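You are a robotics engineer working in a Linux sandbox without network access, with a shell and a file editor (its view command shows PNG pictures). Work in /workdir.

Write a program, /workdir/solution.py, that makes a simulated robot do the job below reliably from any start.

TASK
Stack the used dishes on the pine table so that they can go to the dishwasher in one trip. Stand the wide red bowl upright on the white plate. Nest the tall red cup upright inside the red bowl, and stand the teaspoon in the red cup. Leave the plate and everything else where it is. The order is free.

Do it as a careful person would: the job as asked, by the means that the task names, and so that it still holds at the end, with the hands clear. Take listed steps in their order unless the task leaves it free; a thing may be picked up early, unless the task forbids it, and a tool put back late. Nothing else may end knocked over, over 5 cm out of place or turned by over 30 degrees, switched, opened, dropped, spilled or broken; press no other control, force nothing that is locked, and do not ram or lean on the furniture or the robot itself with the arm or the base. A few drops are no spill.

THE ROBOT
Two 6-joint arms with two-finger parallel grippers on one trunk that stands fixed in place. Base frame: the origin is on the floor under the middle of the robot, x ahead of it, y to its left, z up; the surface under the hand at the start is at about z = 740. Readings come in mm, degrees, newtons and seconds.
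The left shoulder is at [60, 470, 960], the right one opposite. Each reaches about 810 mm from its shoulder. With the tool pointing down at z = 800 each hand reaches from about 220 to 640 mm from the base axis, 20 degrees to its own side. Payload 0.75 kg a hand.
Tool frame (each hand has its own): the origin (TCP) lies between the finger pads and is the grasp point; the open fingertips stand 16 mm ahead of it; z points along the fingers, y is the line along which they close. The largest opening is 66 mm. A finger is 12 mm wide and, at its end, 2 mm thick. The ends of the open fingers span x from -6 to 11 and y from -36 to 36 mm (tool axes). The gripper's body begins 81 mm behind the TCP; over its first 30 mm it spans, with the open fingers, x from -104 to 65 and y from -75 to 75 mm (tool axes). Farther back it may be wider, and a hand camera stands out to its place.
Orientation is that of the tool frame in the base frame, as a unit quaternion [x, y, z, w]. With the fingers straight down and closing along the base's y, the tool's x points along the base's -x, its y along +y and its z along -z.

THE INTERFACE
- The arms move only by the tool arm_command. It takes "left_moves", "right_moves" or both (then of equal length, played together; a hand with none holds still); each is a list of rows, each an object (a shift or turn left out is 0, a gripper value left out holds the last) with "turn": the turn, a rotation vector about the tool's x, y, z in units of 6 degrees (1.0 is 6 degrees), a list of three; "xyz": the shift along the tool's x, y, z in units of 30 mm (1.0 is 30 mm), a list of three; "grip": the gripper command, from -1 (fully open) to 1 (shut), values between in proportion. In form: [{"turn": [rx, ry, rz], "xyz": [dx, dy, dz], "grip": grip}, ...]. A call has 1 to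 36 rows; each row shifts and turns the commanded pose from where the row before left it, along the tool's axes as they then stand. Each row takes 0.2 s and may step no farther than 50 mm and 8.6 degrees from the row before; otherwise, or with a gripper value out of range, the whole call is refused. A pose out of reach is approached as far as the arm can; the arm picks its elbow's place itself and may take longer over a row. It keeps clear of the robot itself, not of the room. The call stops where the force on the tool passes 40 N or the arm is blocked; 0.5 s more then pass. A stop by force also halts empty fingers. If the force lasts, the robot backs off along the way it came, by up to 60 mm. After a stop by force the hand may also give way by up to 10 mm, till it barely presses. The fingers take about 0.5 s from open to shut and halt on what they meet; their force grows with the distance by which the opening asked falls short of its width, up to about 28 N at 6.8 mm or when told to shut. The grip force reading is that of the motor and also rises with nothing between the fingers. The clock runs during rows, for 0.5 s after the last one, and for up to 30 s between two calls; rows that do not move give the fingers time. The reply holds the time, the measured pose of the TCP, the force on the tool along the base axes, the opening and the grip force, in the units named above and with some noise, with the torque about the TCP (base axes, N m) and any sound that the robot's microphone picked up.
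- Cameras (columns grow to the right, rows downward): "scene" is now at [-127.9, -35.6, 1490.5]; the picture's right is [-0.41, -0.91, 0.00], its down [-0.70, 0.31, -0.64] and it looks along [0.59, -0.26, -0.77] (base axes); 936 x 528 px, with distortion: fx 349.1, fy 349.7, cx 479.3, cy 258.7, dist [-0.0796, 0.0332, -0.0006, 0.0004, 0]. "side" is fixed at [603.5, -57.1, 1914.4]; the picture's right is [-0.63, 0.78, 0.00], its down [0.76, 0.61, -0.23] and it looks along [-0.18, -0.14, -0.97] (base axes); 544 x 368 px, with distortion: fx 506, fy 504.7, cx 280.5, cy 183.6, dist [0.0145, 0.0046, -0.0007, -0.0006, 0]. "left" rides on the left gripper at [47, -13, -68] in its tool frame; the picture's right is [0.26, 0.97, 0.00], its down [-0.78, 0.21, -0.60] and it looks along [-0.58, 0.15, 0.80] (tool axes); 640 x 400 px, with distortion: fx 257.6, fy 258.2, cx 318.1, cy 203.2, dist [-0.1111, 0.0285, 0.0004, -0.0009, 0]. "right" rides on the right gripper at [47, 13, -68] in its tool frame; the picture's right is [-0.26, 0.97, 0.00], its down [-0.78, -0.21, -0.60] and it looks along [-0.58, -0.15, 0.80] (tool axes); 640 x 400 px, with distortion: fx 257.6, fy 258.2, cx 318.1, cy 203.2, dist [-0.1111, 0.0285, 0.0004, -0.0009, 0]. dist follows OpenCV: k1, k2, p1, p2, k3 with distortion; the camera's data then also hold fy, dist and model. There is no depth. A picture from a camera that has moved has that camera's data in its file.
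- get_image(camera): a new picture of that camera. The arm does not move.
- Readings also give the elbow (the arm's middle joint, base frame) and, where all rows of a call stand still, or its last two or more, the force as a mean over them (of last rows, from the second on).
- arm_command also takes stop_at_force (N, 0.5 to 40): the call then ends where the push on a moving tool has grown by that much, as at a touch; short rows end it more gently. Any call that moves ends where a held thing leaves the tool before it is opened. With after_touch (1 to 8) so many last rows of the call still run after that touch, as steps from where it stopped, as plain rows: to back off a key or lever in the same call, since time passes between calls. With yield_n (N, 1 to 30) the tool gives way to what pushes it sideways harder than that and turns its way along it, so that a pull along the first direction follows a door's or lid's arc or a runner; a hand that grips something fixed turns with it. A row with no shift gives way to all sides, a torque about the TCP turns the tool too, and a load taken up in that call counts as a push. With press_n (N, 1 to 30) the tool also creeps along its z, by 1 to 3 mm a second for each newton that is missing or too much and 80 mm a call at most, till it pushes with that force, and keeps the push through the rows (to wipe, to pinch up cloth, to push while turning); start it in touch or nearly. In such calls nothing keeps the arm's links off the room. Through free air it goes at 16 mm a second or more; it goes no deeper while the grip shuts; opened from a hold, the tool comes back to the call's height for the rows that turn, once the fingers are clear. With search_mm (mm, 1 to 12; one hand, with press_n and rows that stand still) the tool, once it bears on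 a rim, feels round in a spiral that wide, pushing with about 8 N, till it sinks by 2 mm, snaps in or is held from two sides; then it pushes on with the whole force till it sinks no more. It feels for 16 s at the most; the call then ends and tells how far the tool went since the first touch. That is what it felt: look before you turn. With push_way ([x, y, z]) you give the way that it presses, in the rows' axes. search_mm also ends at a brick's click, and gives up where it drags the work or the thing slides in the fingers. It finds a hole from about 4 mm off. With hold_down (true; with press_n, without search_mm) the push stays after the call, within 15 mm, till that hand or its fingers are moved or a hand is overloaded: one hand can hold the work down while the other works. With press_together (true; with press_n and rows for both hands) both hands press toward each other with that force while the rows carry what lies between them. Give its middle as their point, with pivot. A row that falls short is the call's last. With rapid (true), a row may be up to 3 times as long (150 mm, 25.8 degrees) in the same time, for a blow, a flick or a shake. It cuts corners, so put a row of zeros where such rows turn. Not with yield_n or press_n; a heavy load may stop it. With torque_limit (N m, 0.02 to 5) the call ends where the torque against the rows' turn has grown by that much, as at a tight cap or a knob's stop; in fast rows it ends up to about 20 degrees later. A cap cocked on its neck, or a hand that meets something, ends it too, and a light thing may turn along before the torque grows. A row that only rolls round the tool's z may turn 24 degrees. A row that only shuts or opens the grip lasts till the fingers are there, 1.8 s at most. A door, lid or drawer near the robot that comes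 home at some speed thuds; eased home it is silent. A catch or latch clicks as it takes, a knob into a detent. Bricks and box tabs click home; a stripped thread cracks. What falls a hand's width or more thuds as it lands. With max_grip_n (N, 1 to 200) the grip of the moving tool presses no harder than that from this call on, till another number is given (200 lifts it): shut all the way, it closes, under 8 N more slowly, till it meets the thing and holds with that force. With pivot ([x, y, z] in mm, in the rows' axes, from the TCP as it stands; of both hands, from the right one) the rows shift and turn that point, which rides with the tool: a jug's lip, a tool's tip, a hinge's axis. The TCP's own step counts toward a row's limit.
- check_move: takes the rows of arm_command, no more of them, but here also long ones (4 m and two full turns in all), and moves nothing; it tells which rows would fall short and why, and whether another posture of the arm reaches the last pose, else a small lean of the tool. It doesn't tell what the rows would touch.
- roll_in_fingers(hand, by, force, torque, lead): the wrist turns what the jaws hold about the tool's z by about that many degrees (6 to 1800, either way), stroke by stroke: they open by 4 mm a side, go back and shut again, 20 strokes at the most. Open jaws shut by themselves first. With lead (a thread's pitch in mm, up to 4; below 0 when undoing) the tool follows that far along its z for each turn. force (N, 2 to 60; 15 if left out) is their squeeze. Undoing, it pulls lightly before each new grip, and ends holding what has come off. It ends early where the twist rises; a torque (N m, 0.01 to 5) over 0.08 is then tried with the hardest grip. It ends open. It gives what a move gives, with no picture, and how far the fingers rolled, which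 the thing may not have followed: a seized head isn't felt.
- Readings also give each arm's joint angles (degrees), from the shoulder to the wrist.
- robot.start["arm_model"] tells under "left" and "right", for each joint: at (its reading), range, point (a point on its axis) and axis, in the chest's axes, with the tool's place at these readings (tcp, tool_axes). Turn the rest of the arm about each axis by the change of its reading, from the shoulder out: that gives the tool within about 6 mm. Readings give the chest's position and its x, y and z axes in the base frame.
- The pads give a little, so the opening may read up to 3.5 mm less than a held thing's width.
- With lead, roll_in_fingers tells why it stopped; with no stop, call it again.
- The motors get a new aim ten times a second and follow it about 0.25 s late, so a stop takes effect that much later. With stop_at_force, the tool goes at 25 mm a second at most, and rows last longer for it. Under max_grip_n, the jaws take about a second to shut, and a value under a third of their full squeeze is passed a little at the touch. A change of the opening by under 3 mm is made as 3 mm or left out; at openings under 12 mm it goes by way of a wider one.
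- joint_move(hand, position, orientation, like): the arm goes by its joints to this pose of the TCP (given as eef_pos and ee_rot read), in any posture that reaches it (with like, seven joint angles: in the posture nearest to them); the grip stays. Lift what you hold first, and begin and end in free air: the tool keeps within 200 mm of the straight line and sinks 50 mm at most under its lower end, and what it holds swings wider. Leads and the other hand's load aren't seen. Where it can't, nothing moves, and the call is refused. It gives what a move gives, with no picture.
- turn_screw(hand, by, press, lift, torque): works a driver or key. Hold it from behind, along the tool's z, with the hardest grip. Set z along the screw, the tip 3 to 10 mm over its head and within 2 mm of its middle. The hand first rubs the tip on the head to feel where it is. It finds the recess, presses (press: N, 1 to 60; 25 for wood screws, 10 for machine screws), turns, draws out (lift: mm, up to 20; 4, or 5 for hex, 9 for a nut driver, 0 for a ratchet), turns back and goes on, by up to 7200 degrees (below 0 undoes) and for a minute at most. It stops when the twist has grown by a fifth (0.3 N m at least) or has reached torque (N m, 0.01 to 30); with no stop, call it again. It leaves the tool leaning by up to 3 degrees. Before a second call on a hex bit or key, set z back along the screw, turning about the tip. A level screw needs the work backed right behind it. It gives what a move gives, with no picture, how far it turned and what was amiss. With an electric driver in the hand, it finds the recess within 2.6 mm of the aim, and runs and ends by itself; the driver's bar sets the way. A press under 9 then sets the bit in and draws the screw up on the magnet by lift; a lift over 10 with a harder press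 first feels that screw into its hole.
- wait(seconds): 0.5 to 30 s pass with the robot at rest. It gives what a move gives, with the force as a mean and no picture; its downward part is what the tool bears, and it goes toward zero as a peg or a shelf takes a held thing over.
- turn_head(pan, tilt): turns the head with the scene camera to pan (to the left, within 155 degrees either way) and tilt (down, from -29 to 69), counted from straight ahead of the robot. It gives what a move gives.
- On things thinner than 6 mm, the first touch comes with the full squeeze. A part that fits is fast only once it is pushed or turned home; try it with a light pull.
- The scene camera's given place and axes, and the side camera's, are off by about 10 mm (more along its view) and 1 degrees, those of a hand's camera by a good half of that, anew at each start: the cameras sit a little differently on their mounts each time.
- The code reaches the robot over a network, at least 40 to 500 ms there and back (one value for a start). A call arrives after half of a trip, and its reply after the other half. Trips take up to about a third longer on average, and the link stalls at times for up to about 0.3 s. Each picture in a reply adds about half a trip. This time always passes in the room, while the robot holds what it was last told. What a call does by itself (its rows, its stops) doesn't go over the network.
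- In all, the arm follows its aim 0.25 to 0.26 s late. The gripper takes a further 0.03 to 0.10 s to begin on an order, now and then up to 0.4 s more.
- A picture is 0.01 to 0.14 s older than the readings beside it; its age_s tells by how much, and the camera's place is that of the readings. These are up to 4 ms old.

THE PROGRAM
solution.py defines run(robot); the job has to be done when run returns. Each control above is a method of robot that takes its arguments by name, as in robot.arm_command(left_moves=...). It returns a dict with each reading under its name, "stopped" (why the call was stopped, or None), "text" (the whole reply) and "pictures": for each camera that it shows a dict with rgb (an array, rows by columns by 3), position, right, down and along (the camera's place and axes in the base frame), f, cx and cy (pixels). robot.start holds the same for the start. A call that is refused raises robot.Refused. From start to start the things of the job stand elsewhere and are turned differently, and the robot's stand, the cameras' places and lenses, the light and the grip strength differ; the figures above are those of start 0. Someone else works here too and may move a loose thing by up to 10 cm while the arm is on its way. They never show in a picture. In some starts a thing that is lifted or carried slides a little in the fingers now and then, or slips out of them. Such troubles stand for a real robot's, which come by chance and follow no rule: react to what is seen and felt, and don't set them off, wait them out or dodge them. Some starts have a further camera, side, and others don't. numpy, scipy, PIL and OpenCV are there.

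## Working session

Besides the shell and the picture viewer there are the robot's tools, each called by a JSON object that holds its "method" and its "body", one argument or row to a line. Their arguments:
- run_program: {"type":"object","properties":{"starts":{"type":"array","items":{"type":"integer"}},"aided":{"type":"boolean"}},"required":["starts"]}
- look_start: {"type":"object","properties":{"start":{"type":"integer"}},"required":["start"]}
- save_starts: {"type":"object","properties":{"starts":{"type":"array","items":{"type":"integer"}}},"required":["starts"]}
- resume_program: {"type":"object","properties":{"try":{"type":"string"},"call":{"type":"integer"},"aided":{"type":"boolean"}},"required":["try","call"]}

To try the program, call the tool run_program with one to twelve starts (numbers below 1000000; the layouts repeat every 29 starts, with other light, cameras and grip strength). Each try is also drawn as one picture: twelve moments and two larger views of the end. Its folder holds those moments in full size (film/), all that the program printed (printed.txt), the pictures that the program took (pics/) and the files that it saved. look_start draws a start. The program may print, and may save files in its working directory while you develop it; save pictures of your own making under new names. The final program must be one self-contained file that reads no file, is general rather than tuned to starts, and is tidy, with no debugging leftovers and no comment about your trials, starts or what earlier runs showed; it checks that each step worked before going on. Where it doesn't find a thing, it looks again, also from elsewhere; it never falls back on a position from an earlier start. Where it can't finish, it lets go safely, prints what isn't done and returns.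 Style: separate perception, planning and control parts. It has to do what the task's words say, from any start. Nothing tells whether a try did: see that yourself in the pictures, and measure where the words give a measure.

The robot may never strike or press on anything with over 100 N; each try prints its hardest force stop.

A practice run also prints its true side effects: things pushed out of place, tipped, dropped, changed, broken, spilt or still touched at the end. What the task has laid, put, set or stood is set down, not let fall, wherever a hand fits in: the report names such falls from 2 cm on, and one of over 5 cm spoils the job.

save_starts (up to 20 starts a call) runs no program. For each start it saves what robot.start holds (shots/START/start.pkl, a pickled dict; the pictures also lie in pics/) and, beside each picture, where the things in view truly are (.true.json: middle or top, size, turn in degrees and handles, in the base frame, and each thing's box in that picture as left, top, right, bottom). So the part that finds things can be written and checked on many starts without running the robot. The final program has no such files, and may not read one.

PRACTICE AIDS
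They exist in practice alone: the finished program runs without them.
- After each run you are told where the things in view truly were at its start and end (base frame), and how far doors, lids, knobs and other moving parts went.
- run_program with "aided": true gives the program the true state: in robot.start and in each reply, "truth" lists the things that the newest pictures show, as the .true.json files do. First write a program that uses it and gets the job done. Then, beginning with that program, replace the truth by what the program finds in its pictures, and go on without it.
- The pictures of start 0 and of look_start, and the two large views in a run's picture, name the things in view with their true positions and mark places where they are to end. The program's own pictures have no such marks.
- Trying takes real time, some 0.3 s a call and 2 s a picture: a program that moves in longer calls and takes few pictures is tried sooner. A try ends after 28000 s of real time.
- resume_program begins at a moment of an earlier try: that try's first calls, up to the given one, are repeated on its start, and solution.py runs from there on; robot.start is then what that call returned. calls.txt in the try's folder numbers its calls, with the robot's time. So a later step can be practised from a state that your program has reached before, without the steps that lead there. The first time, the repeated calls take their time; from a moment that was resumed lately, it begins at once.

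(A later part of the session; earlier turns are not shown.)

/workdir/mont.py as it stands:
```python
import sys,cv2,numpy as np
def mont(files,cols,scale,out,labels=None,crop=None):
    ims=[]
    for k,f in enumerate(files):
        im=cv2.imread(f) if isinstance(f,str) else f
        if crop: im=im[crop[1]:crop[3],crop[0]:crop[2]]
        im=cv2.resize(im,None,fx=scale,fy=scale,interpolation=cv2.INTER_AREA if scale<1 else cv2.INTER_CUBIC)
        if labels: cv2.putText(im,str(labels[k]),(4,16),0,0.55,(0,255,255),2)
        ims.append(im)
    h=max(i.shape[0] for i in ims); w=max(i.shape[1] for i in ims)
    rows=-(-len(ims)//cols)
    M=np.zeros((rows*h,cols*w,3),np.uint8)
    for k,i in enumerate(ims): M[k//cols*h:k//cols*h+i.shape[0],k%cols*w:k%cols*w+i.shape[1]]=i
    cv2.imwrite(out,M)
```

{"method": "run_program", "body": {
  "starts": [80025,80026,80027,80028,80029,80030,80031,80032,80033,80034,80035,80036]
}}

```text
start 80025: the program ran to its end; ended at 283 s after 230 calls; force stops 0; side effects: none; picture: runs/086_start80025/film.png
truly, at the start (base frame, mm): red bowl middle [651.0, 154.0, 785.0], turned 88.0 degrees; side plate middle [321.0, 52.0, 750.0], turned 170.0 degrees; red cup middle [577.0, -198.0, 813.0], turned 86.0 degrees; teaspoon middle [391.0, 343.0, 747.0], turned -81.0 degrees
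truly, at the end (base frame, mm): red bowl middle [322.0, 58.0, 791.0], turned 68.0 degrees; side plate middle [321.0, 52.0, 750.0], turned 170.0 degrees; red cup middle [322.0, 59.0, 839.0], turned 89.0 degrees; teaspoon middle [326.0, 66.0, 838.0], turned -122.0 degrees
Done: the bowl is on the plate, the cup in the bowl and the spoon in the cup.

start 80026: the program ran to its end; ended at 240 s after 171 calls; force stops 0; side effects: none; picture: runs/086_start80026/film.png
truly, at the start (base frame, mm): red bowl middle [620.0, -105.0, 785.0], turned 158.0 degrees; side plate middle [335.0, -316.0, 750.0], turned -176.0 degrees; red cup middle [652.0, -294.0, 813.0], turned 133.0 degrees; teaspoon middle [477.0, 43.0, 747.0], turned 148.0 degrees
truly, at the end (base frame, mm): red bowl middle [335.0, -313.0, 791.0], turned -131.0 degrees; side plate middle [335.0, -316.0, 750.0], turned -176.0 degrees; red cup middle [334.0, -312.0, 839.0], turned 132.0 degrees; teaspoon middle [341.0, -304.0, 838.0], turned -108.0 degrees
Done: the bowl is on the plate, the cup in the bowl and the spoon in the cup.

start 80027: the program ran to its end; ended at 252 s after 196 calls; force stops 0; side effects: none; picture: runs/086_start80027/film.png
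truly, at the start (base frame, mm): red bowl middle [566.0, 231.0, 785.0], turned -179.0 degrees; side plate middle [390.0, 18.0, 750.0], turned -92.0 degrees; red cup middle [587.0, -166.0, 813.0], turned 78.0 degrees; teaspoon middle [424.0, 257.0, 747.0], turned -79.0 degrees
truly, at the end (base frame, mm): red bowl middle [390.0, 12.0, 791.0], turned 166.0 degrees; side plate middle [390.0, 18.0, 750.0], turned -92.0 degrees; red cup middle [391.0, 13.0, 840.0], turned 85.0 degrees; teaspoon middle [403.0, 22.0, 839.0], turned -135.0 degrees
Done: the bowl is on the plate, the cup in the bowl and the spoon in the cup.

start 80028: the program ran to its end; ended at 240 s after 175 calls; force stops 0; side effects: none; picture: runs/086_start80028/film.png
truly, at the start (base frame, mm): red bowl middle [548.0, 65.0, 785.0], turned -91.0 degrees; side plate middle [324.0, -196.0, 750.0], turned -99.0 degrees; red cup middle [611.0, -190.0, 813.0], turned 166.0 degrees; teaspoon middle [312.0, 53.0, 747.0], turned -135.0 degrees
truly, at the end (base frame, mm): red bowl middle [325.0, -200.0, 791.0], turned -89.0 degrees; side plate middle [324.0, -196.0, 750.0], turned -99.0 degrees; red cup middle [325.0, -200.0, 840.0], turned 169.0 degrees; teaspoon middle [335.0, -209.0, 839.0], turned 151.0 degrees
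Done: the bowl is on the plate, the cup in the bowl and the spoon in the cup.

start 80029: the program ran to its end; ended at 280 s after 185 calls; force stops 0; side effects: none; picture: runs/086_start80029/film.png
truly, at the start (base frame, mm): red bowl middle [580.0, -147.0, 785.0], turned 132.0 degrees; side plate middle [321.0, -305.0, 750.0], turned 94.0 degrees; red cup middle [501.0, -423.0, 813.0], turned -155.0 degrees; teaspoon middle [363.0, 46.0, 747.0], turned 42.0 degrees
truly, at the end (base frame, mm): red bowl middle [325.0, -302.0, 791.0], turned 81.0 degrees; side plate middle [321.0, -305.0, 750.0], turned 94.0 degrees; red cup middle [325.0, -302.0, 840.0], turned -158.0 degrees; teaspoon middle [337.0, -294.0, 839.0], turned -122.0 degrees
Done: the bowl is on the plate, the cup in the bowl and the spoon in the cup.

start 80030: the program ran to its end; ended at 216 s after 184 calls; force stops 0; side effects: none; picture: runs/086_start80030/film.png
truly, at the start (base frame, mm): red bowl middle [582.0, 22.0, 785.0], turned -4.0 degrees; side plate middle [326.0, -108.0, 750.0], turned -103.0 degrees; red cup middle [509.0, -256.0, 813.0], turned 84.0 degrees; teaspoon middle [305.0, 106.0, 747.0], turned 33.0 degrees
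truly, at the end (base frame, mm): red bowl middle [328.0, -113.0, 791.0], turned -7.0 degrees; side plate middle [326.0, -108.0, 750.0], turned -103.0 degrees; red cup middle [328.0, -113.0, 840.0], turned 86.0 degrees; teaspoon middle [323.0, -128.0, 839.0], turned 45.0 degrees
Done: the bowl is on the plate, the cup in the bowl and the spoon in the cup.

start 80031: the program ran to its end; ended at 303 s after 194 calls; force stops 0; side effects: none; picture: runs/086_start80031/film.png
truly, at the start (base frame, mm): red bowl middle [571.0, 42.0, 785.0], turned -9.0 degrees; side plate middle [370.0, 48.0, 750.0], turned 180.0 degrees; red cup middle [497.0, -130.0, 813.0], turned -37.0 degrees; teaspoon middle [294.0, 286.0, 747.0], turned 110.0 degrees
truly, at the end (base frame, mm): red bowl middle [373.0, 40.0, 791.0], turned -15.0 degrees; side plate middle [370.0, 48.0, 750.0], turned 180.0 degrees; red cup middle [373.0, 41.0, 839.0], turned -34.0 degrees; teaspoon middle [388.0, 40.0, 839.0], turned 161.0 degrees
Done: the bowl is on the plate, the cup in the bowl and the spoon in the cup.

start 80032: the program ran to its end; ended at 215 s after 179 calls; force stops 0; side effects: none; picture: runs/086_start80032/film.png
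truly, at the start (base frame, mm): red bowl middle [511.0, 194.0, 785.0], turned 97.0 degrees; side plate middle [308.0, -82.0, 750.0], turned 92.0 degrees; red cup middle [530.0, -212.0, 813.0], turned -180.0 degrees; teaspoon middle [372.0, 199.0, 747.0], turned 109.0 degrees
truly, at the end (base frame, mm): red bowl middle [310.0, -84.0, 791.0], turned 102.0 degrees; side plate middle [308.0, -82.0, 750.0], turned 92.0 degrees; red cup middle [310.0, -84.0, 840.0], turned 179.0 degrees; teaspoon middle [306.0, -98.0, 839.0], turned 50.0 degrees
Trying again: the spoon does not lie as it seemed to
Done: the bowl is on the plate, the cup in the bowl and the spoon in the cup.

start 80033: the program ran to its end; ended at 222 s after 181 calls; force stops 0; side effects: none; picture: runs/086_start80033/film.png
truly, at the start (base frame, mm): red bowl middle [618.0, -104.0, 785.0], turned -46.0 degrees; side plate middle [333.0, -64.0, 750.0], turned -99.0 degrees; red cup middle [611.0, -294.0, 813.0], turned -34.0 degrees; teaspoon middle [337.0, 155.0, 747.0], turned 123.0 degrees
truly, at the end (base frame, mm): red bowl middle [336.0, -64.0, 791.0], turned -110.0 degrees; side plate middle [333.0, -64.0, 750.0], turned -99.0 degrees; red cup middle [336.0, -64.0, 840.0], turned -35.0 degrees; teaspoon middle [345.0, -72.0, 839.0], turned 162.0 degrees
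Done: the bowl is on the plate, the cup in the bowl and the spoon in the cup.

start 80034: the program ran to its end; ended at 317 s after 227 calls; force stops 0; side effects: none; picture: runs/086_start80034/film.png
truly, at the start (base frame, mm): red bowl middle [682.0, 143.0, 785.0], turned 12.0 degrees; side plate middle [328.0, 15.0, 750.0], turned -80.0 degrees; red cup middle [526.0, -266.0, 813.0], turned 61.0 degrees; teaspoon middle [385.0, 245.0, 747.0], turned -103.0 degrees
truly, at the end (base frame, mm): red bowl middle [331.0, 10.0, 791.0], turned -31.0 degrees; side plate middle [328.0, 15.0, 750.0], turned -80.0 degrees; red cup middle [331.0, 10.0, 840.0], turned 52.0 degrees; teaspoon middle [342.0, 0.0, 839.0], turned 123.0 degrees
Trying again: the bowl has moved
Done: the bowl is on the plate, the cup in the bowl and the spoon in the cup.

start 80035: the program ran to its end; ended at 305 s after 185 calls; force stops 0; side effects: none; picture: runs/086_start80035/film.png
truly, at the start (base frame, mm): red bowl middle [573.0, -15.0, 785.0], turned -145.0 degrees; side plate middle [330.0, -209.0, 750.0], turned 14.0 degrees; red cup middle [531.0, -254.0, 813.0], turned -170.0 degrees; teaspoon middle [349.0, 47.0, 747.0], turned -88.0 degrees
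truly, at the end (base frame, mm): red bowl middle [329.0, -208.0, 791.0], turned -103.0 degrees; side plate middle [330.0, -209.0, 750.0], turned 14.0 degrees; red cup middle [328.0, -208.0, 840.0], turned -172.0 degrees; teaspoon middle [331.0, -211.0, 837.0], turned 153.0 degrees
Trying again: the spoon does not lie as it seemed to
Done: the bowl is on the plate, the cup in the bowl and the spoon in the cup.

start 80036: the program ran to its end; ended at 261 s after 193 calls; force stops 0; side effects: none; picture: runs/086_start80036/film.png
truly, at the start (base frame, mm): red bowl middle [539.0, 102.0, 785.0], turned -172.0 degrees; side plate middle [312.0, -131.0, 750.0], turned -91.0 degrees; red cup middle [491.0, -141.0, 813.0], turned -30.0 degrees; teaspoon middle [322.0, 79.0, 747.0], turned 89.0 degrees
truly, at the end (base frame, mm): red bowl middle [315.0, -136.0, 791.0], turned -168.0 degrees; side plate middle [312.0, -131.0, 750.0], turned -91.0 degrees; red cup middle [316.0, -136.0, 840.0], turned -25.0 degrees; teaspoon middle [329.0, -145.0, 839.0], turned 155.0 degrees
Trying again: the bowl has moved
Done: the bowl is on the plate, the cup in the bowl and the spoon in the cup.
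```

{"method": "run_program", "body": {
  "starts": [80037,80038,80039,80040,80041,80042,80043,80044,80045,80046,80047,80048]
}}

```text
start 80037: the program ran to its end; ended at 275 s after 191 calls; force stops 0; side effects: none; picture: runs/087_start80037/film.png
truly, at the start (base frame, mm): red bowl middle [694.0, -168.0, 785.0], turned -7.0 degrees; side plate middle [429.0, -20.0, 750.0], turned -145.0 degrees; red cup middle [558.0, -289.0, 813.0], turned -6.0 degrees; teaspoon middle [670.0, 214.0, 747.0], turned 95.0 degrees
truly, at the end (base frame, mm): red bowl middle [434.0, -18.0, 791.0], turned 1.0 degrees; side plate middle [429.0, -20.0, 750.0], turned -145.0 degrees; red cup middle [430.0, -19.0, 839.0], turned -8.0 degrees; teaspoon middle [421.0, -22.0, 838.0], turned 43.0 degrees
Done: the bowl is on the plate, the cup in the bowl and the spoon in the cup.

start 80038: the program ran to its end; ended at 309 s after 214 calls; force stops 0; side effects: none; picture: runs/087_start80038/film.png
truly, at the start (base frame, mm): red bowl middle [593.0, -115.0, 785.0], turned -1.0 degrees; side plate middle [309.0, -184.0, 750.0], turned -90.0 degrees; red cup middle [442.0, -392.0, 813.0], turned 66.0 degrees; teaspoon middle [353.0, 57.0, 747.0], turned 59.0 degrees; sponge middle [655.0, 260.0, 756.0]
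truly, at the end (base frame, mm): red bowl middle [313.0, -181.0, 791.0], turned 40.0 degrees; side plate middle [309.0, -184.0, 750.0], turned -90.0 degrees; red cup middle [313.0, -181.0, 840.0], turned 67.0 degrees; teaspoon middle [306.0, -190.0, 838.0], turned 26.0 degrees
Trying again: the left hand has lost its load
Done: the bowl is on the plate, the cup in the bowl and the spoon in the cup.

start 80039: the program ran to its end; ended at 230 s after 176 calls; force stops 0; side effects: none; picture: runs/087_start80039/film.png
truly, at the start (base frame, mm): red bowl middle [617.0, 172.0, 785.0], turned -137.0 degrees; side plate middle [312.0, 38.0, 750.0], turned 88.0 degrees; red cup middle [541.0, -93.0, 813.0], turned -37.0 degrees; teaspoon middle [272.0, 359.0, 747.0], turned -88.0 degrees
truly, at the end (base frame, mm): red bowl middle [314.0, 35.0, 791.0], turned -178.0 degrees; side plate middle [312.0, 38.0, 750.0], turned 88.0 degrees; red cup middle [315.0, 34.0, 840.0], turned -37.0 degrees; teaspoon middle [324.0, 32.0, 840.0], turned 131.0 degrees
Done: the bowl is on the plate, the cup in the bowl and the spoon in the cup.

start 80040: the program ran to its end; ended at 209 s after 177 calls; force stops 0; side effects: none; picture: runs/087_start80040/film.png
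truly, at the start (base frame, mm): red bowl middle [544.0, -100.0, 785.0], turned -105.0 degrees; side plate middle [333.0, -312.0, 750.0], turned -75.0 degrees; red cup middle [590.0, -322.0, 813.0], turned -136.0 degrees; teaspoon middle [269.0, -46.0, 747.0], turned -169.0 degrees
truly, at the end (base frame, mm): red bowl middle [334.0, -311.0, 791.0], turned -59.0 degrees; side plate middle [333.0, -312.0, 750.0], turned -75.0 degrees; red cup middle [334.0, -311.0, 839.0], turned -131.0 degrees; teaspoon middle [340.0, -306.0, 838.0], turned -122.0 degrees
Done: the bowl is on the plate, the cup in the bowl and the spoon in the cup.

start 80041: the program ran to its end; ended at 345 s after 279 calls; force stops 0; side effects: none; picture: runs/087_start80041/film.png
truly, at the start (base frame, mm): red bowl middle [632.0, 217.0, 785.0], turned -43.0 degrees; side plate middle [328.0, 75.0, 750.0], turned 107.0 degrees; red cup middle [478.0, -157.0, 813.0], turned -155.0 degrees; teaspoon middle [297.0, 295.0, 747.0], turned 36.0 degrees
truly, at the end (base frame, mm): red bowl middle [326.0, 82.0, 791.0], turned -77.0 degrees; side plate middle [328.0, 75.0, 750.0], turned 107.0 degrees; red cup middle [328.0, 82.0, 839.0], turned -171.0 degrees; teaspoon middle [344.0, 82.0, 838.0], turned 174.0 degrees
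Done: the bowl is on the plate, the cup in the bowl and the spoon in the cup.

start 80042: the program ran to its end; ended at 254 s after 188 calls; force stops 0; side effects: none; picture: runs/087_start80042/film.png
truly, at the start (base frame, mm): red bowl middle [587.0, -100.0, 785.0], turned -85.0 degrees; side plate middle [320.0, -115.0, 750.0], turned 180.0 degrees; red cup middle [499.0, -239.0, 813.0], turned 36.0 degrees; teaspoon middle [277.0, 72.0, 747.0], turned 88.0 degrees
truly, at the end (base frame, mm): red bowl middle [320.0, -114.0, 791.0], turned -151.0 degrees; side plate middle [320.0, -115.0, 750.0], turned 180.0 degrees; red cup middle [320.0, -115.0, 840.0], turned 40.0 degrees; teaspoon middle [320.0, -131.0, 839.0], turned 83.0 degrees
Trying again: the spoon has moved
Done: the bowl is on the plate, the cup in the bowl and the spoon in the cup.

start 80043: the program ran to its end; ended at 350 s after 207 calls; force stops 0; side effects: none; picture: runs/087_start80043/film.png
truly, at the start (base frame, mm): red bowl middle [587.0, 52.0, 785.0], turned 122.0 degrees; side plate middle [287.0, 4.0, 750.0], turned -162.0 degrees; red cup middle [497.0, -200.0, 813.0], turned 109.0 degrees; teaspoon middle [319.0, 227.0, 747.0], turned -10.0 degrees
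truly, at the end (base frame, mm): red bowl middle [290.0, 1.0, 791.0], turned 77.0 degrees; side plate middle [287.0, 4.0, 750.0], turned -162.0 degrees; red cup middle [290.0, 1.0, 840.0], turned 116.0 degrees; teaspoon middle [300.0, 9.0, 839.0], turned -166.0 degrees
Trying again: the left arm stopped: stopped in row 6 (left hand): the held thing left the tool; the commanded pose is now the measured one
Done: the bowl is on the plate, the cup in the bowl and the spoon in the cup.

start 80044: the program ran to its end; ended at 266 s after 182 calls; force stops 0; side effects: none; picture: runs/087_start80044/film.png
truly, at the start (base frame, mm): red bowl middle [489.0, 107.0, 785.0], turned 139.0 degrees; side plate middle [331.0, -159.0, 750.0], turned 99.0 degrees; red cup middle [629.0, -206.0, 813.0], turned 81.0 degrees; teaspoon middle [325.0, 164.0, 747.0], turned 133.0 degrees
truly, at the end (base frame, mm): red bowl middle [332.0, -164.0, 791.0], turned 142.0 degrees; side plate middle [331.0, -159.0, 750.0], turned 99.0 degrees; red cup middle [332.0, -164.0, 840.0], turned 85.0 degrees; teaspoon middle [341.0, -175.0, 839.0], turned 131.0 degrees
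Done: the bowl is on the plate, the cup in the bowl and the spoon in the cup.

start 80045: the program ran to its end; ended at 290 s after 188 calls; force stops 0; side effects: none; picture: runs/087_start80045/film.png
truly, at the start (base frame, mm): red bowl middle [531.0, -80.0, 785.0], turned 25.0 degrees; side plate middle [317.0, -145.0, 750.0], turned -86.0 degrees; red cup middle [481.0, -330.0, 813.0], turned -36.0 degrees; teaspoon middle [484.0, 187.0, 747.0], turned 12.0 degrees
truly, at the end (base frame, mm): red bowl middle [324.0, -140.0, 791.0], turned 41.0 degrees; side plate middle [317.0, -145.0, 750.0], turned -86.0 degrees; red cup middle [323.0, -141.0, 840.0], turned -37.0 degrees; teaspoon middle [322.0, -155.0, 839.0], turned 93.0 degrees
Done: the bowl is on the plate, the cup in the bowl and the spoon in the cup.

start 80046: the program ran to its end; ended at 234 s after 175 calls; force stops 0; side effects: none; picture: runs/087_start80046/film.png
truly, at the start (base frame, mm): red bowl middle [540.0, 51.0, 785.0], turned -143.0 degrees; side plate middle [288.0, -202.0, 750.0], turned 105.0 degrees; red cup middle [485.0, -192.0, 813.0], turned -59.0 degrees; teaspoon middle [276.0, 181.0, 747.0], turned -159.0 degrees
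truly, at the end (base frame, mm): red bowl middle [290.0, -205.0, 791.0], turned -141.0 degrees; side plate middle [288.0, -202.0, 750.0], turned 105.0 degrees; red cup middle [290.0, -205.0, 840.0], turned -56.0 degrees; teaspoon middle [298.0, -215.0, 839.0], turned 132.0 degrees
Done: the bowl is on the plate, the cup in the bowl and the spoon in the cup.

start 80047: the program ran to its end; ended at 241 s after 177 calls; force stops 0; side effects: none; picture: runs/087_start80047/film.png
truly, at the start (base frame, mm): red bowl middle [589.0, -18.0, 785.0], turned -56.0 degrees; side plate middle [330.0, -145.0, 750.0], turned 85.0 degrees; red cup middle [524.0, -364.0, 813.0], turned -60.0 degrees; teaspoon middle [320.0, 210.0, 747.0], turned -62.0 degrees
truly, at the end (base frame, mm): red bowl middle [332.0, -145.0, 791.0], turned -9.0 degrees; side plate middle [330.0, -145.0, 750.0], turned 85.0 degrees; red cup middle [332.0, -144.0, 840.0], turned -57.0 degrees; teaspoon middle [329.0, -157.0, 839.0], turned 52.0 degrees
Done: the bowl is on the plate, the cup in the bowl and the spoon in the cup.

start 80048: the program ran to its end; ended at 263 s after 213 calls; force stops 0; side effects: none; picture: runs/087_start80048/film.png
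truly, at the start (base frame, mm): red bowl middle [613.0, 156.0, 785.0], turned -160.0 degrees; side plate middle [361.0, -16.0, 750.0], turned -95.0 degrees; red cup middle [592.0, -277.0, 813.0], turned 63.0 degrees; teaspoon middle [349.0, 278.0, 747.0], turned 18.0 degrees
truly, at the end (base frame, mm): red bowl middle [361.0, -22.0, 791.0], turned -146.0 degrees; side plate middle [361.0, -16.0, 750.0], turned -95.0 degrees; red cup middle [360.0, -21.0, 840.0], turned 92.0 degrees; teaspoon middle [347.0, -20.0, 839.0], turned 17.0 degrees
Done: the bowl is on the plate, the cup in the bowl and the spoon in the cup.
```

```bash
cd /workdir && python3 - <<'E'
import glob
from mont import mont
fs=[sorted(glob.glob(d+'/film/*.png'))[-1] for d in sorted(glob.glob('runs/08[67]_*'))]
mont(fs,5,0.8,'v/a.png',[f.split('/')[1][9:] for f in fs],crop=(100,40,560,300))
ims=[];labs=[]
for s in (80038,80043):
    fs=sorted(glob.glob(f'runs/087_start{s}/pics/*_scene.png'))[-10:]
    ims+=fs; labs+=[f'{s} '+f.split('/')[-1][:3] for f in fs]
mont(ims,5,0.9,'v/b.png',labs,crop=(270,90,690,390))
E
```

```text
(no output)
```

View /workdir/v/a.png

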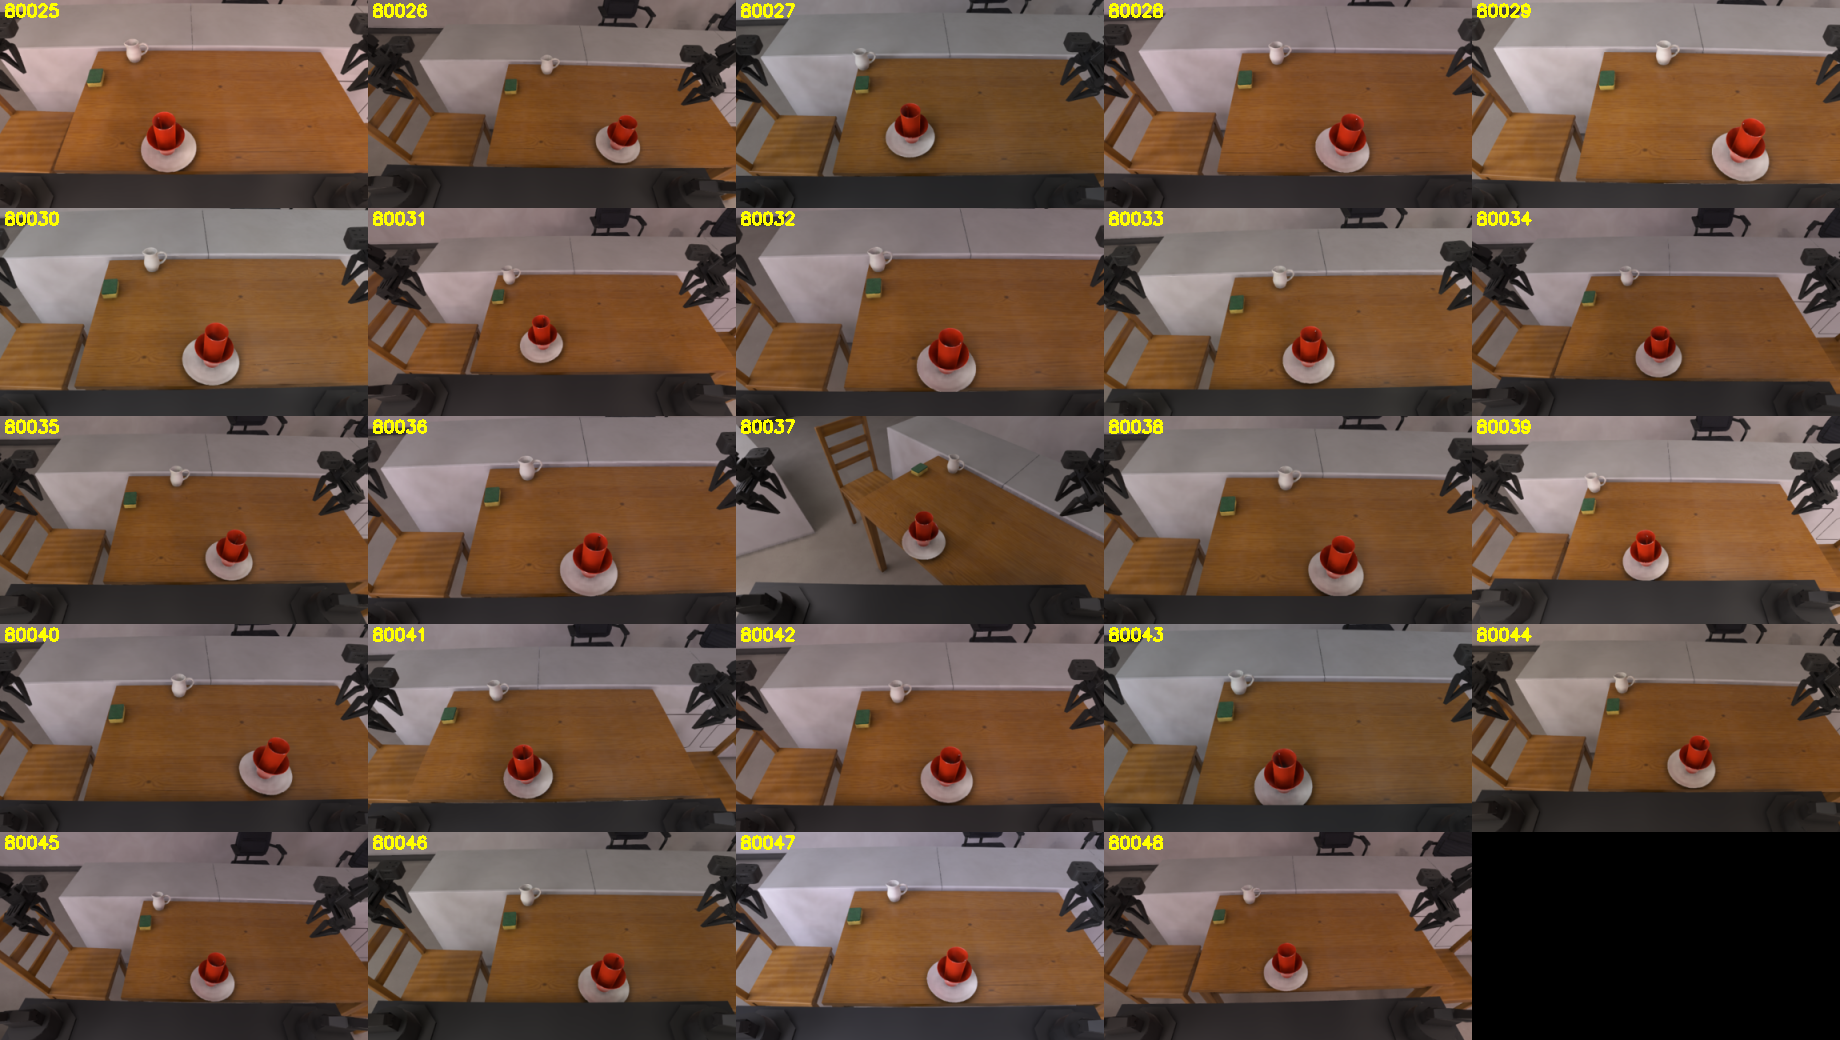

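View /workdir/v/b.png

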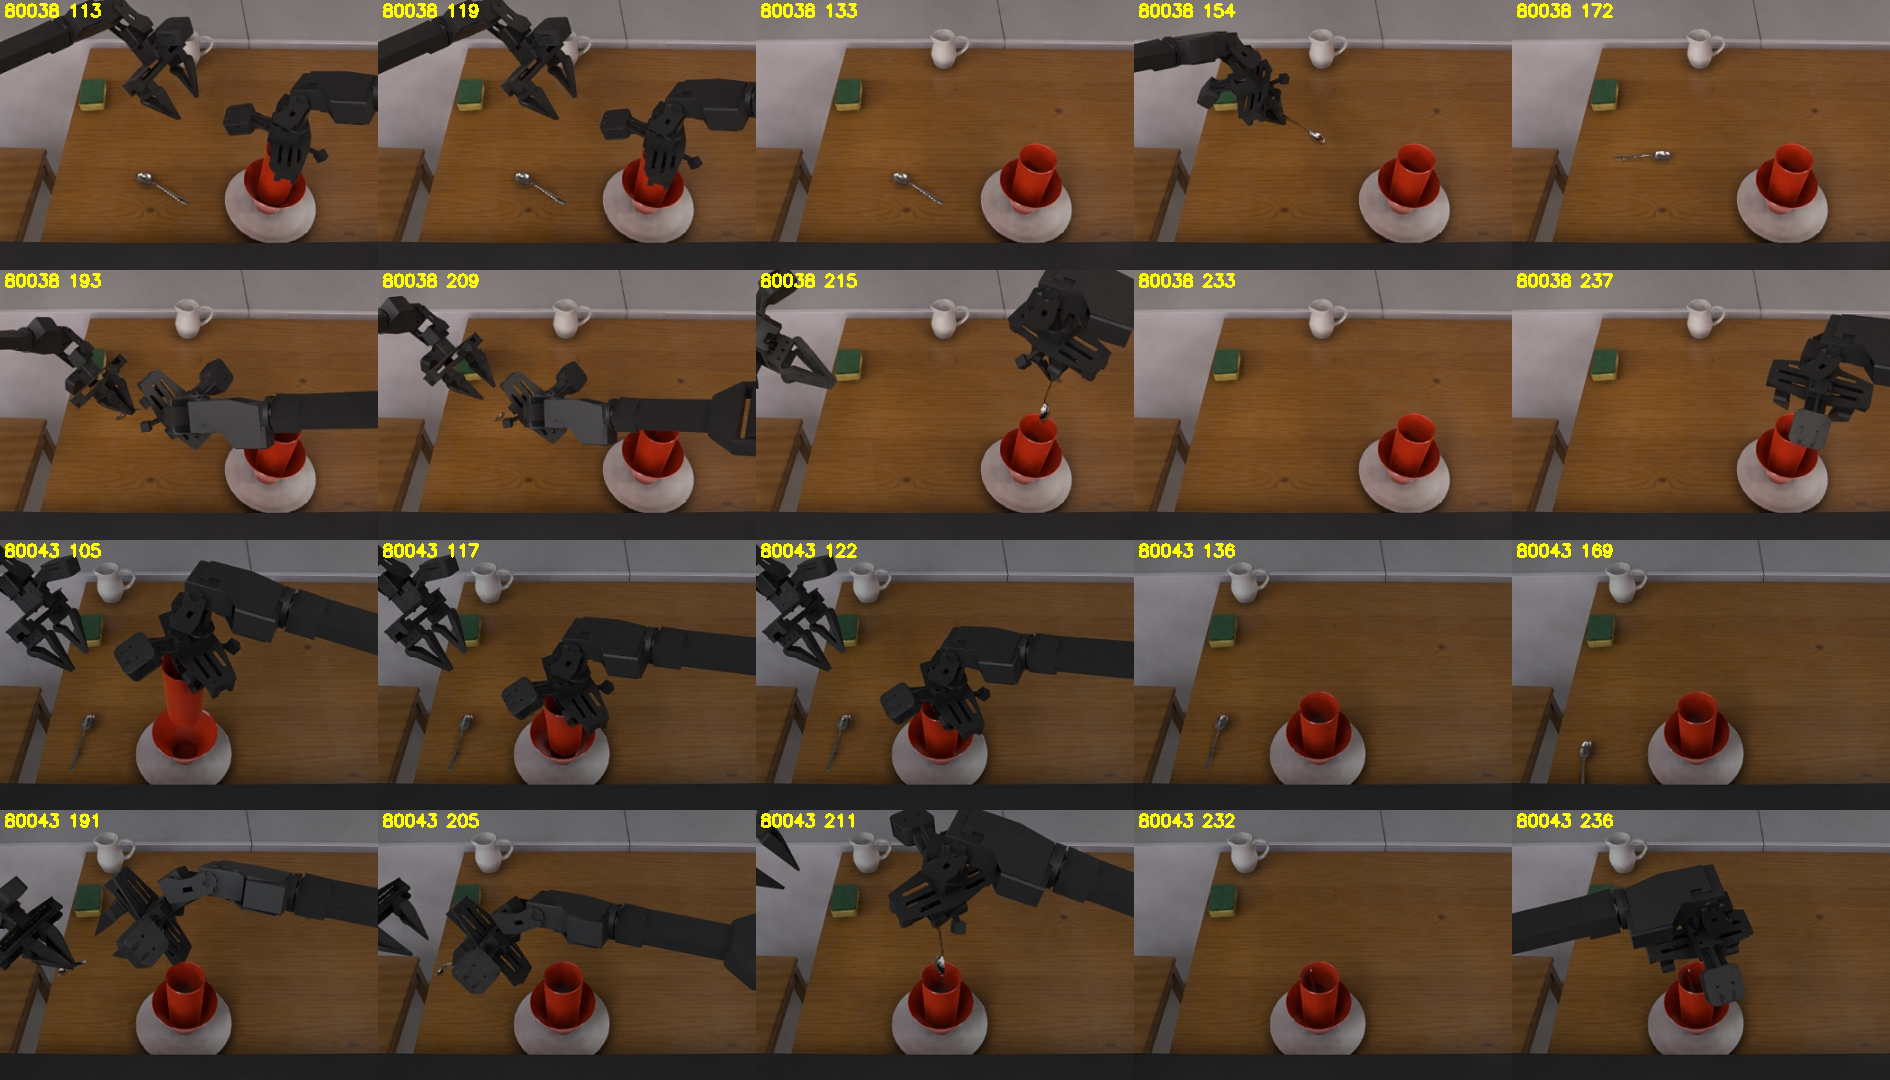

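{"method": "run_program", "body": {
  "starts": [80049,80050,80051,80052,80053]
}}

```text
start 80049: the program ran to its end; ended at 262 s after 177 calls; force stops 0; side effects: none; picture: runs/088_start80049/film.png
truly, at the start (base frame, mm): red bowl middle [572.0, -128.0, 785.0], turned 157.0 degrees; side plate middle [323.0, -171.0, 750.0], turned -37.0 degrees; red cup middle [341.0, -381.0, 813.0], turned -107.0 degrees; teaspoon middle [310.0, 73.0, 747.0], turned -143.0 degrees
truly, at the end (base frame, mm): red bowl middle [324.0, -170.0, 791.0], turned -148.0 degrees; side plate middle [323.0, -171.0, 750.0], turned -37.0 degrees; red cup middle [325.0, -170.0, 840.0], turned -111.0 degrees; teaspoon middle [307.0, -166.0, 839.0], turned -25.0 degrees
Trying again: the spoon does not lie as it seemed to
Done: the bowl is on the plate, the cup in the bowl and the spoon in the cup.

start 80050: the program ran to its end; ended at 219 s after 175 calls; force stops 0; side effects: none; picture: runs/088_start80050/film.png
truly, at the start (base frame, mm): red bowl middle [586.0, -80.0, 785.0], turned -161.0 degrees; side plate middle [292.0, -60.0, 750.0], turned 121.0 degrees; red cup middle [476.0, -337.0, 813.0], turned -40.0 degrees; teaspoon middle [376.0, 142.0, 747.0], turned -9.0 degrees
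truly, at the end (base frame, mm): red bowl middle [294.0, -58.0, 791.0], turned -103.0 degrees; side plate middle [292.0, -60.0, 750.0], turned 121.0 degrees; red cup middle [295.0, -58.0, 840.0], turned -34.0 degrees; teaspoon middle [297.0, -51.0, 840.0], turned -103.0 degrees
Done: the bowl is on the plate, the cup in the bowl and the spoon in the cup.

start 80051: the program ran to its end; ended at 256 s after 178 calls; force stops 0; side effects: none; picture: runs/088_start80051/film.png
truly, at the start (base frame, mm): red bowl middle [593.0, 54.0, 785.0], turned -40.0 degrees; side plate middle [287.0, 3.0, 750.0], turned -133.0 degrees; red cup middle [498.0, -161.0, 813.0], turned 52.0 degrees; teaspoon middle [377.0, 226.0, 747.0], turned -179.0 degrees
truly, at the end (base frame, mm): red bowl middle [288.0, -2.0, 791.0], turned -79.0 degrees; side plate middle [287.0, 3.0, 750.0], turned -133.0 degrees; red cup middle [289.0, -2.0, 840.0], turned 54.0 degrees; teaspoon middle [294.0, 4.0, 840.0], turned -68.0 degrees
Done: the bowl is on the plate, the cup in the bowl and the spoon in the cup.

start 80052: the program ran to its end; ended at 273 s after 188 calls; force stops 0; side effects: none; picture: runs/088_start80052/film.png
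truly, at the start (base frame, mm): red bowl middle [650.0, -112.0, 785.0], turned 95.0 degrees; side plate middle [324.0, -283.0, 750.0], turned -180.0 degrees; red cup middle [570.0, -362.0, 813.0], turned -178.0 degrees; teaspoon middle [484.0, 59.0, 747.0], turned 106.0 degrees
truly, at the end (base frame, mm): red bowl middle [322.0, -284.0, 791.0], turned 133.0 degrees; side plate middle [324.0, -283.0, 750.0], turned -180.0 degrees; red cup middle [322.0, -284.0, 840.0], turned 180.0 degrees; teaspoon middle [331.0, -294.0, 839.0], turned 134.0 degrees
Trying again: the bowl has moved
Done: the bowl is on the plate, the cup in the bowl and the spoon in the cup.

start 80053: the program ran to its end; ended at 286 s after 231 calls; force stops 0; side effects: none; picture: runs/088_start80053/film.png
truly, at the start (base frame, mm): red bowl middle [663.0, -194.0, 785.0], turned -97.0 degrees; side plate middle [473.0, 6.0, 750.0], turned 85.0 degrees; red cup middle [354.0, -186.0, 813.0], turned -115.0 degrees; teaspoon middle [588.0, 218.0, 747.0], turned -54.0 degrees
truly, at the end (base frame, mm): red bowl middle [478.0, 4.0, 791.0], turned -99.0 degrees; side plate middle [473.0, 6.0, 750.0], turned 85.0 degrees; red cup middle [479.0, 3.0, 840.0], turned -83.0 degrees; teaspoon middle [491.0, -6.0, 839.0], turned 112.0 degrees
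Done: the bowl is on the plate, the cup in the bowl and the spoon in the cup.
```

```bash
cd /workdir && cmp solution.py final_086.py && cmp solution.py runs/088_start80053/solution.py && echo same; cat runs/08[678]_*/printed.txt | cut -c1-70 | sort | uniq -c; grep -l "Trying again" runs/08[678]_*/printed.txt | wc -l; python3 - <<'E'
import glob
from mont import mont
fs=[sorted(glob.glob(d+'/film/*.png'))[-1] for d in sorted(glob.glob('runs/088_*'))]
mont(fs,3,0.9,'v/a.png',[f.split('/')[1][9:] for f in fs],crop=(100,40,560,300))
E
```

```text
same
     29 Done: the bowl is on the plate, the cup in the bowl and the spoon in t
      3 Trying again: the bowl has moved
      1 Trying again: the left arm stopped: stopped in row 6 (left hand): the 
      1 Trying again: the left hand has lost its load
      3 Trying again: the spoon does not lie as it seemed to
      1 Trying again: the spoon has moved
9
```

View /workdir/v/a.png

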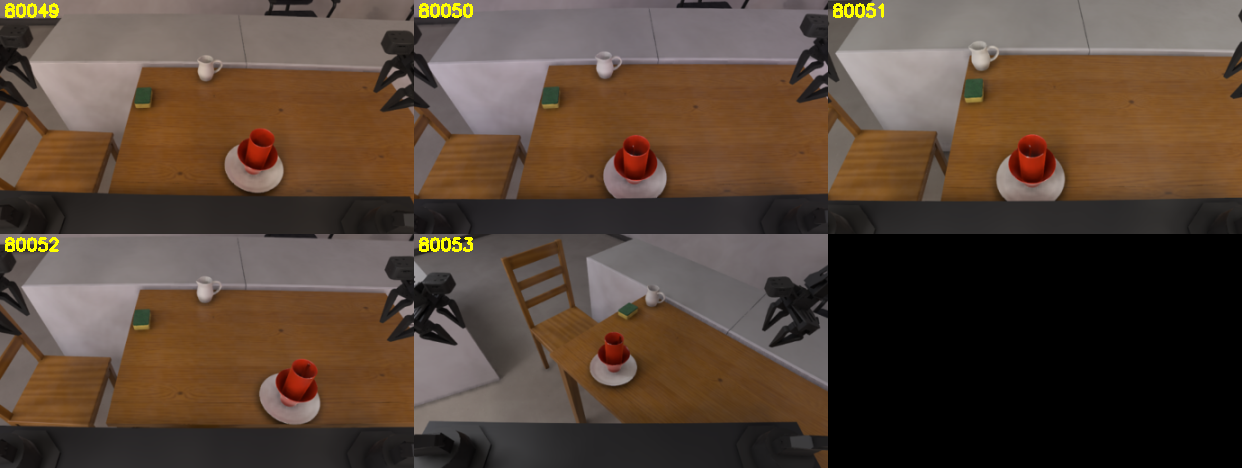

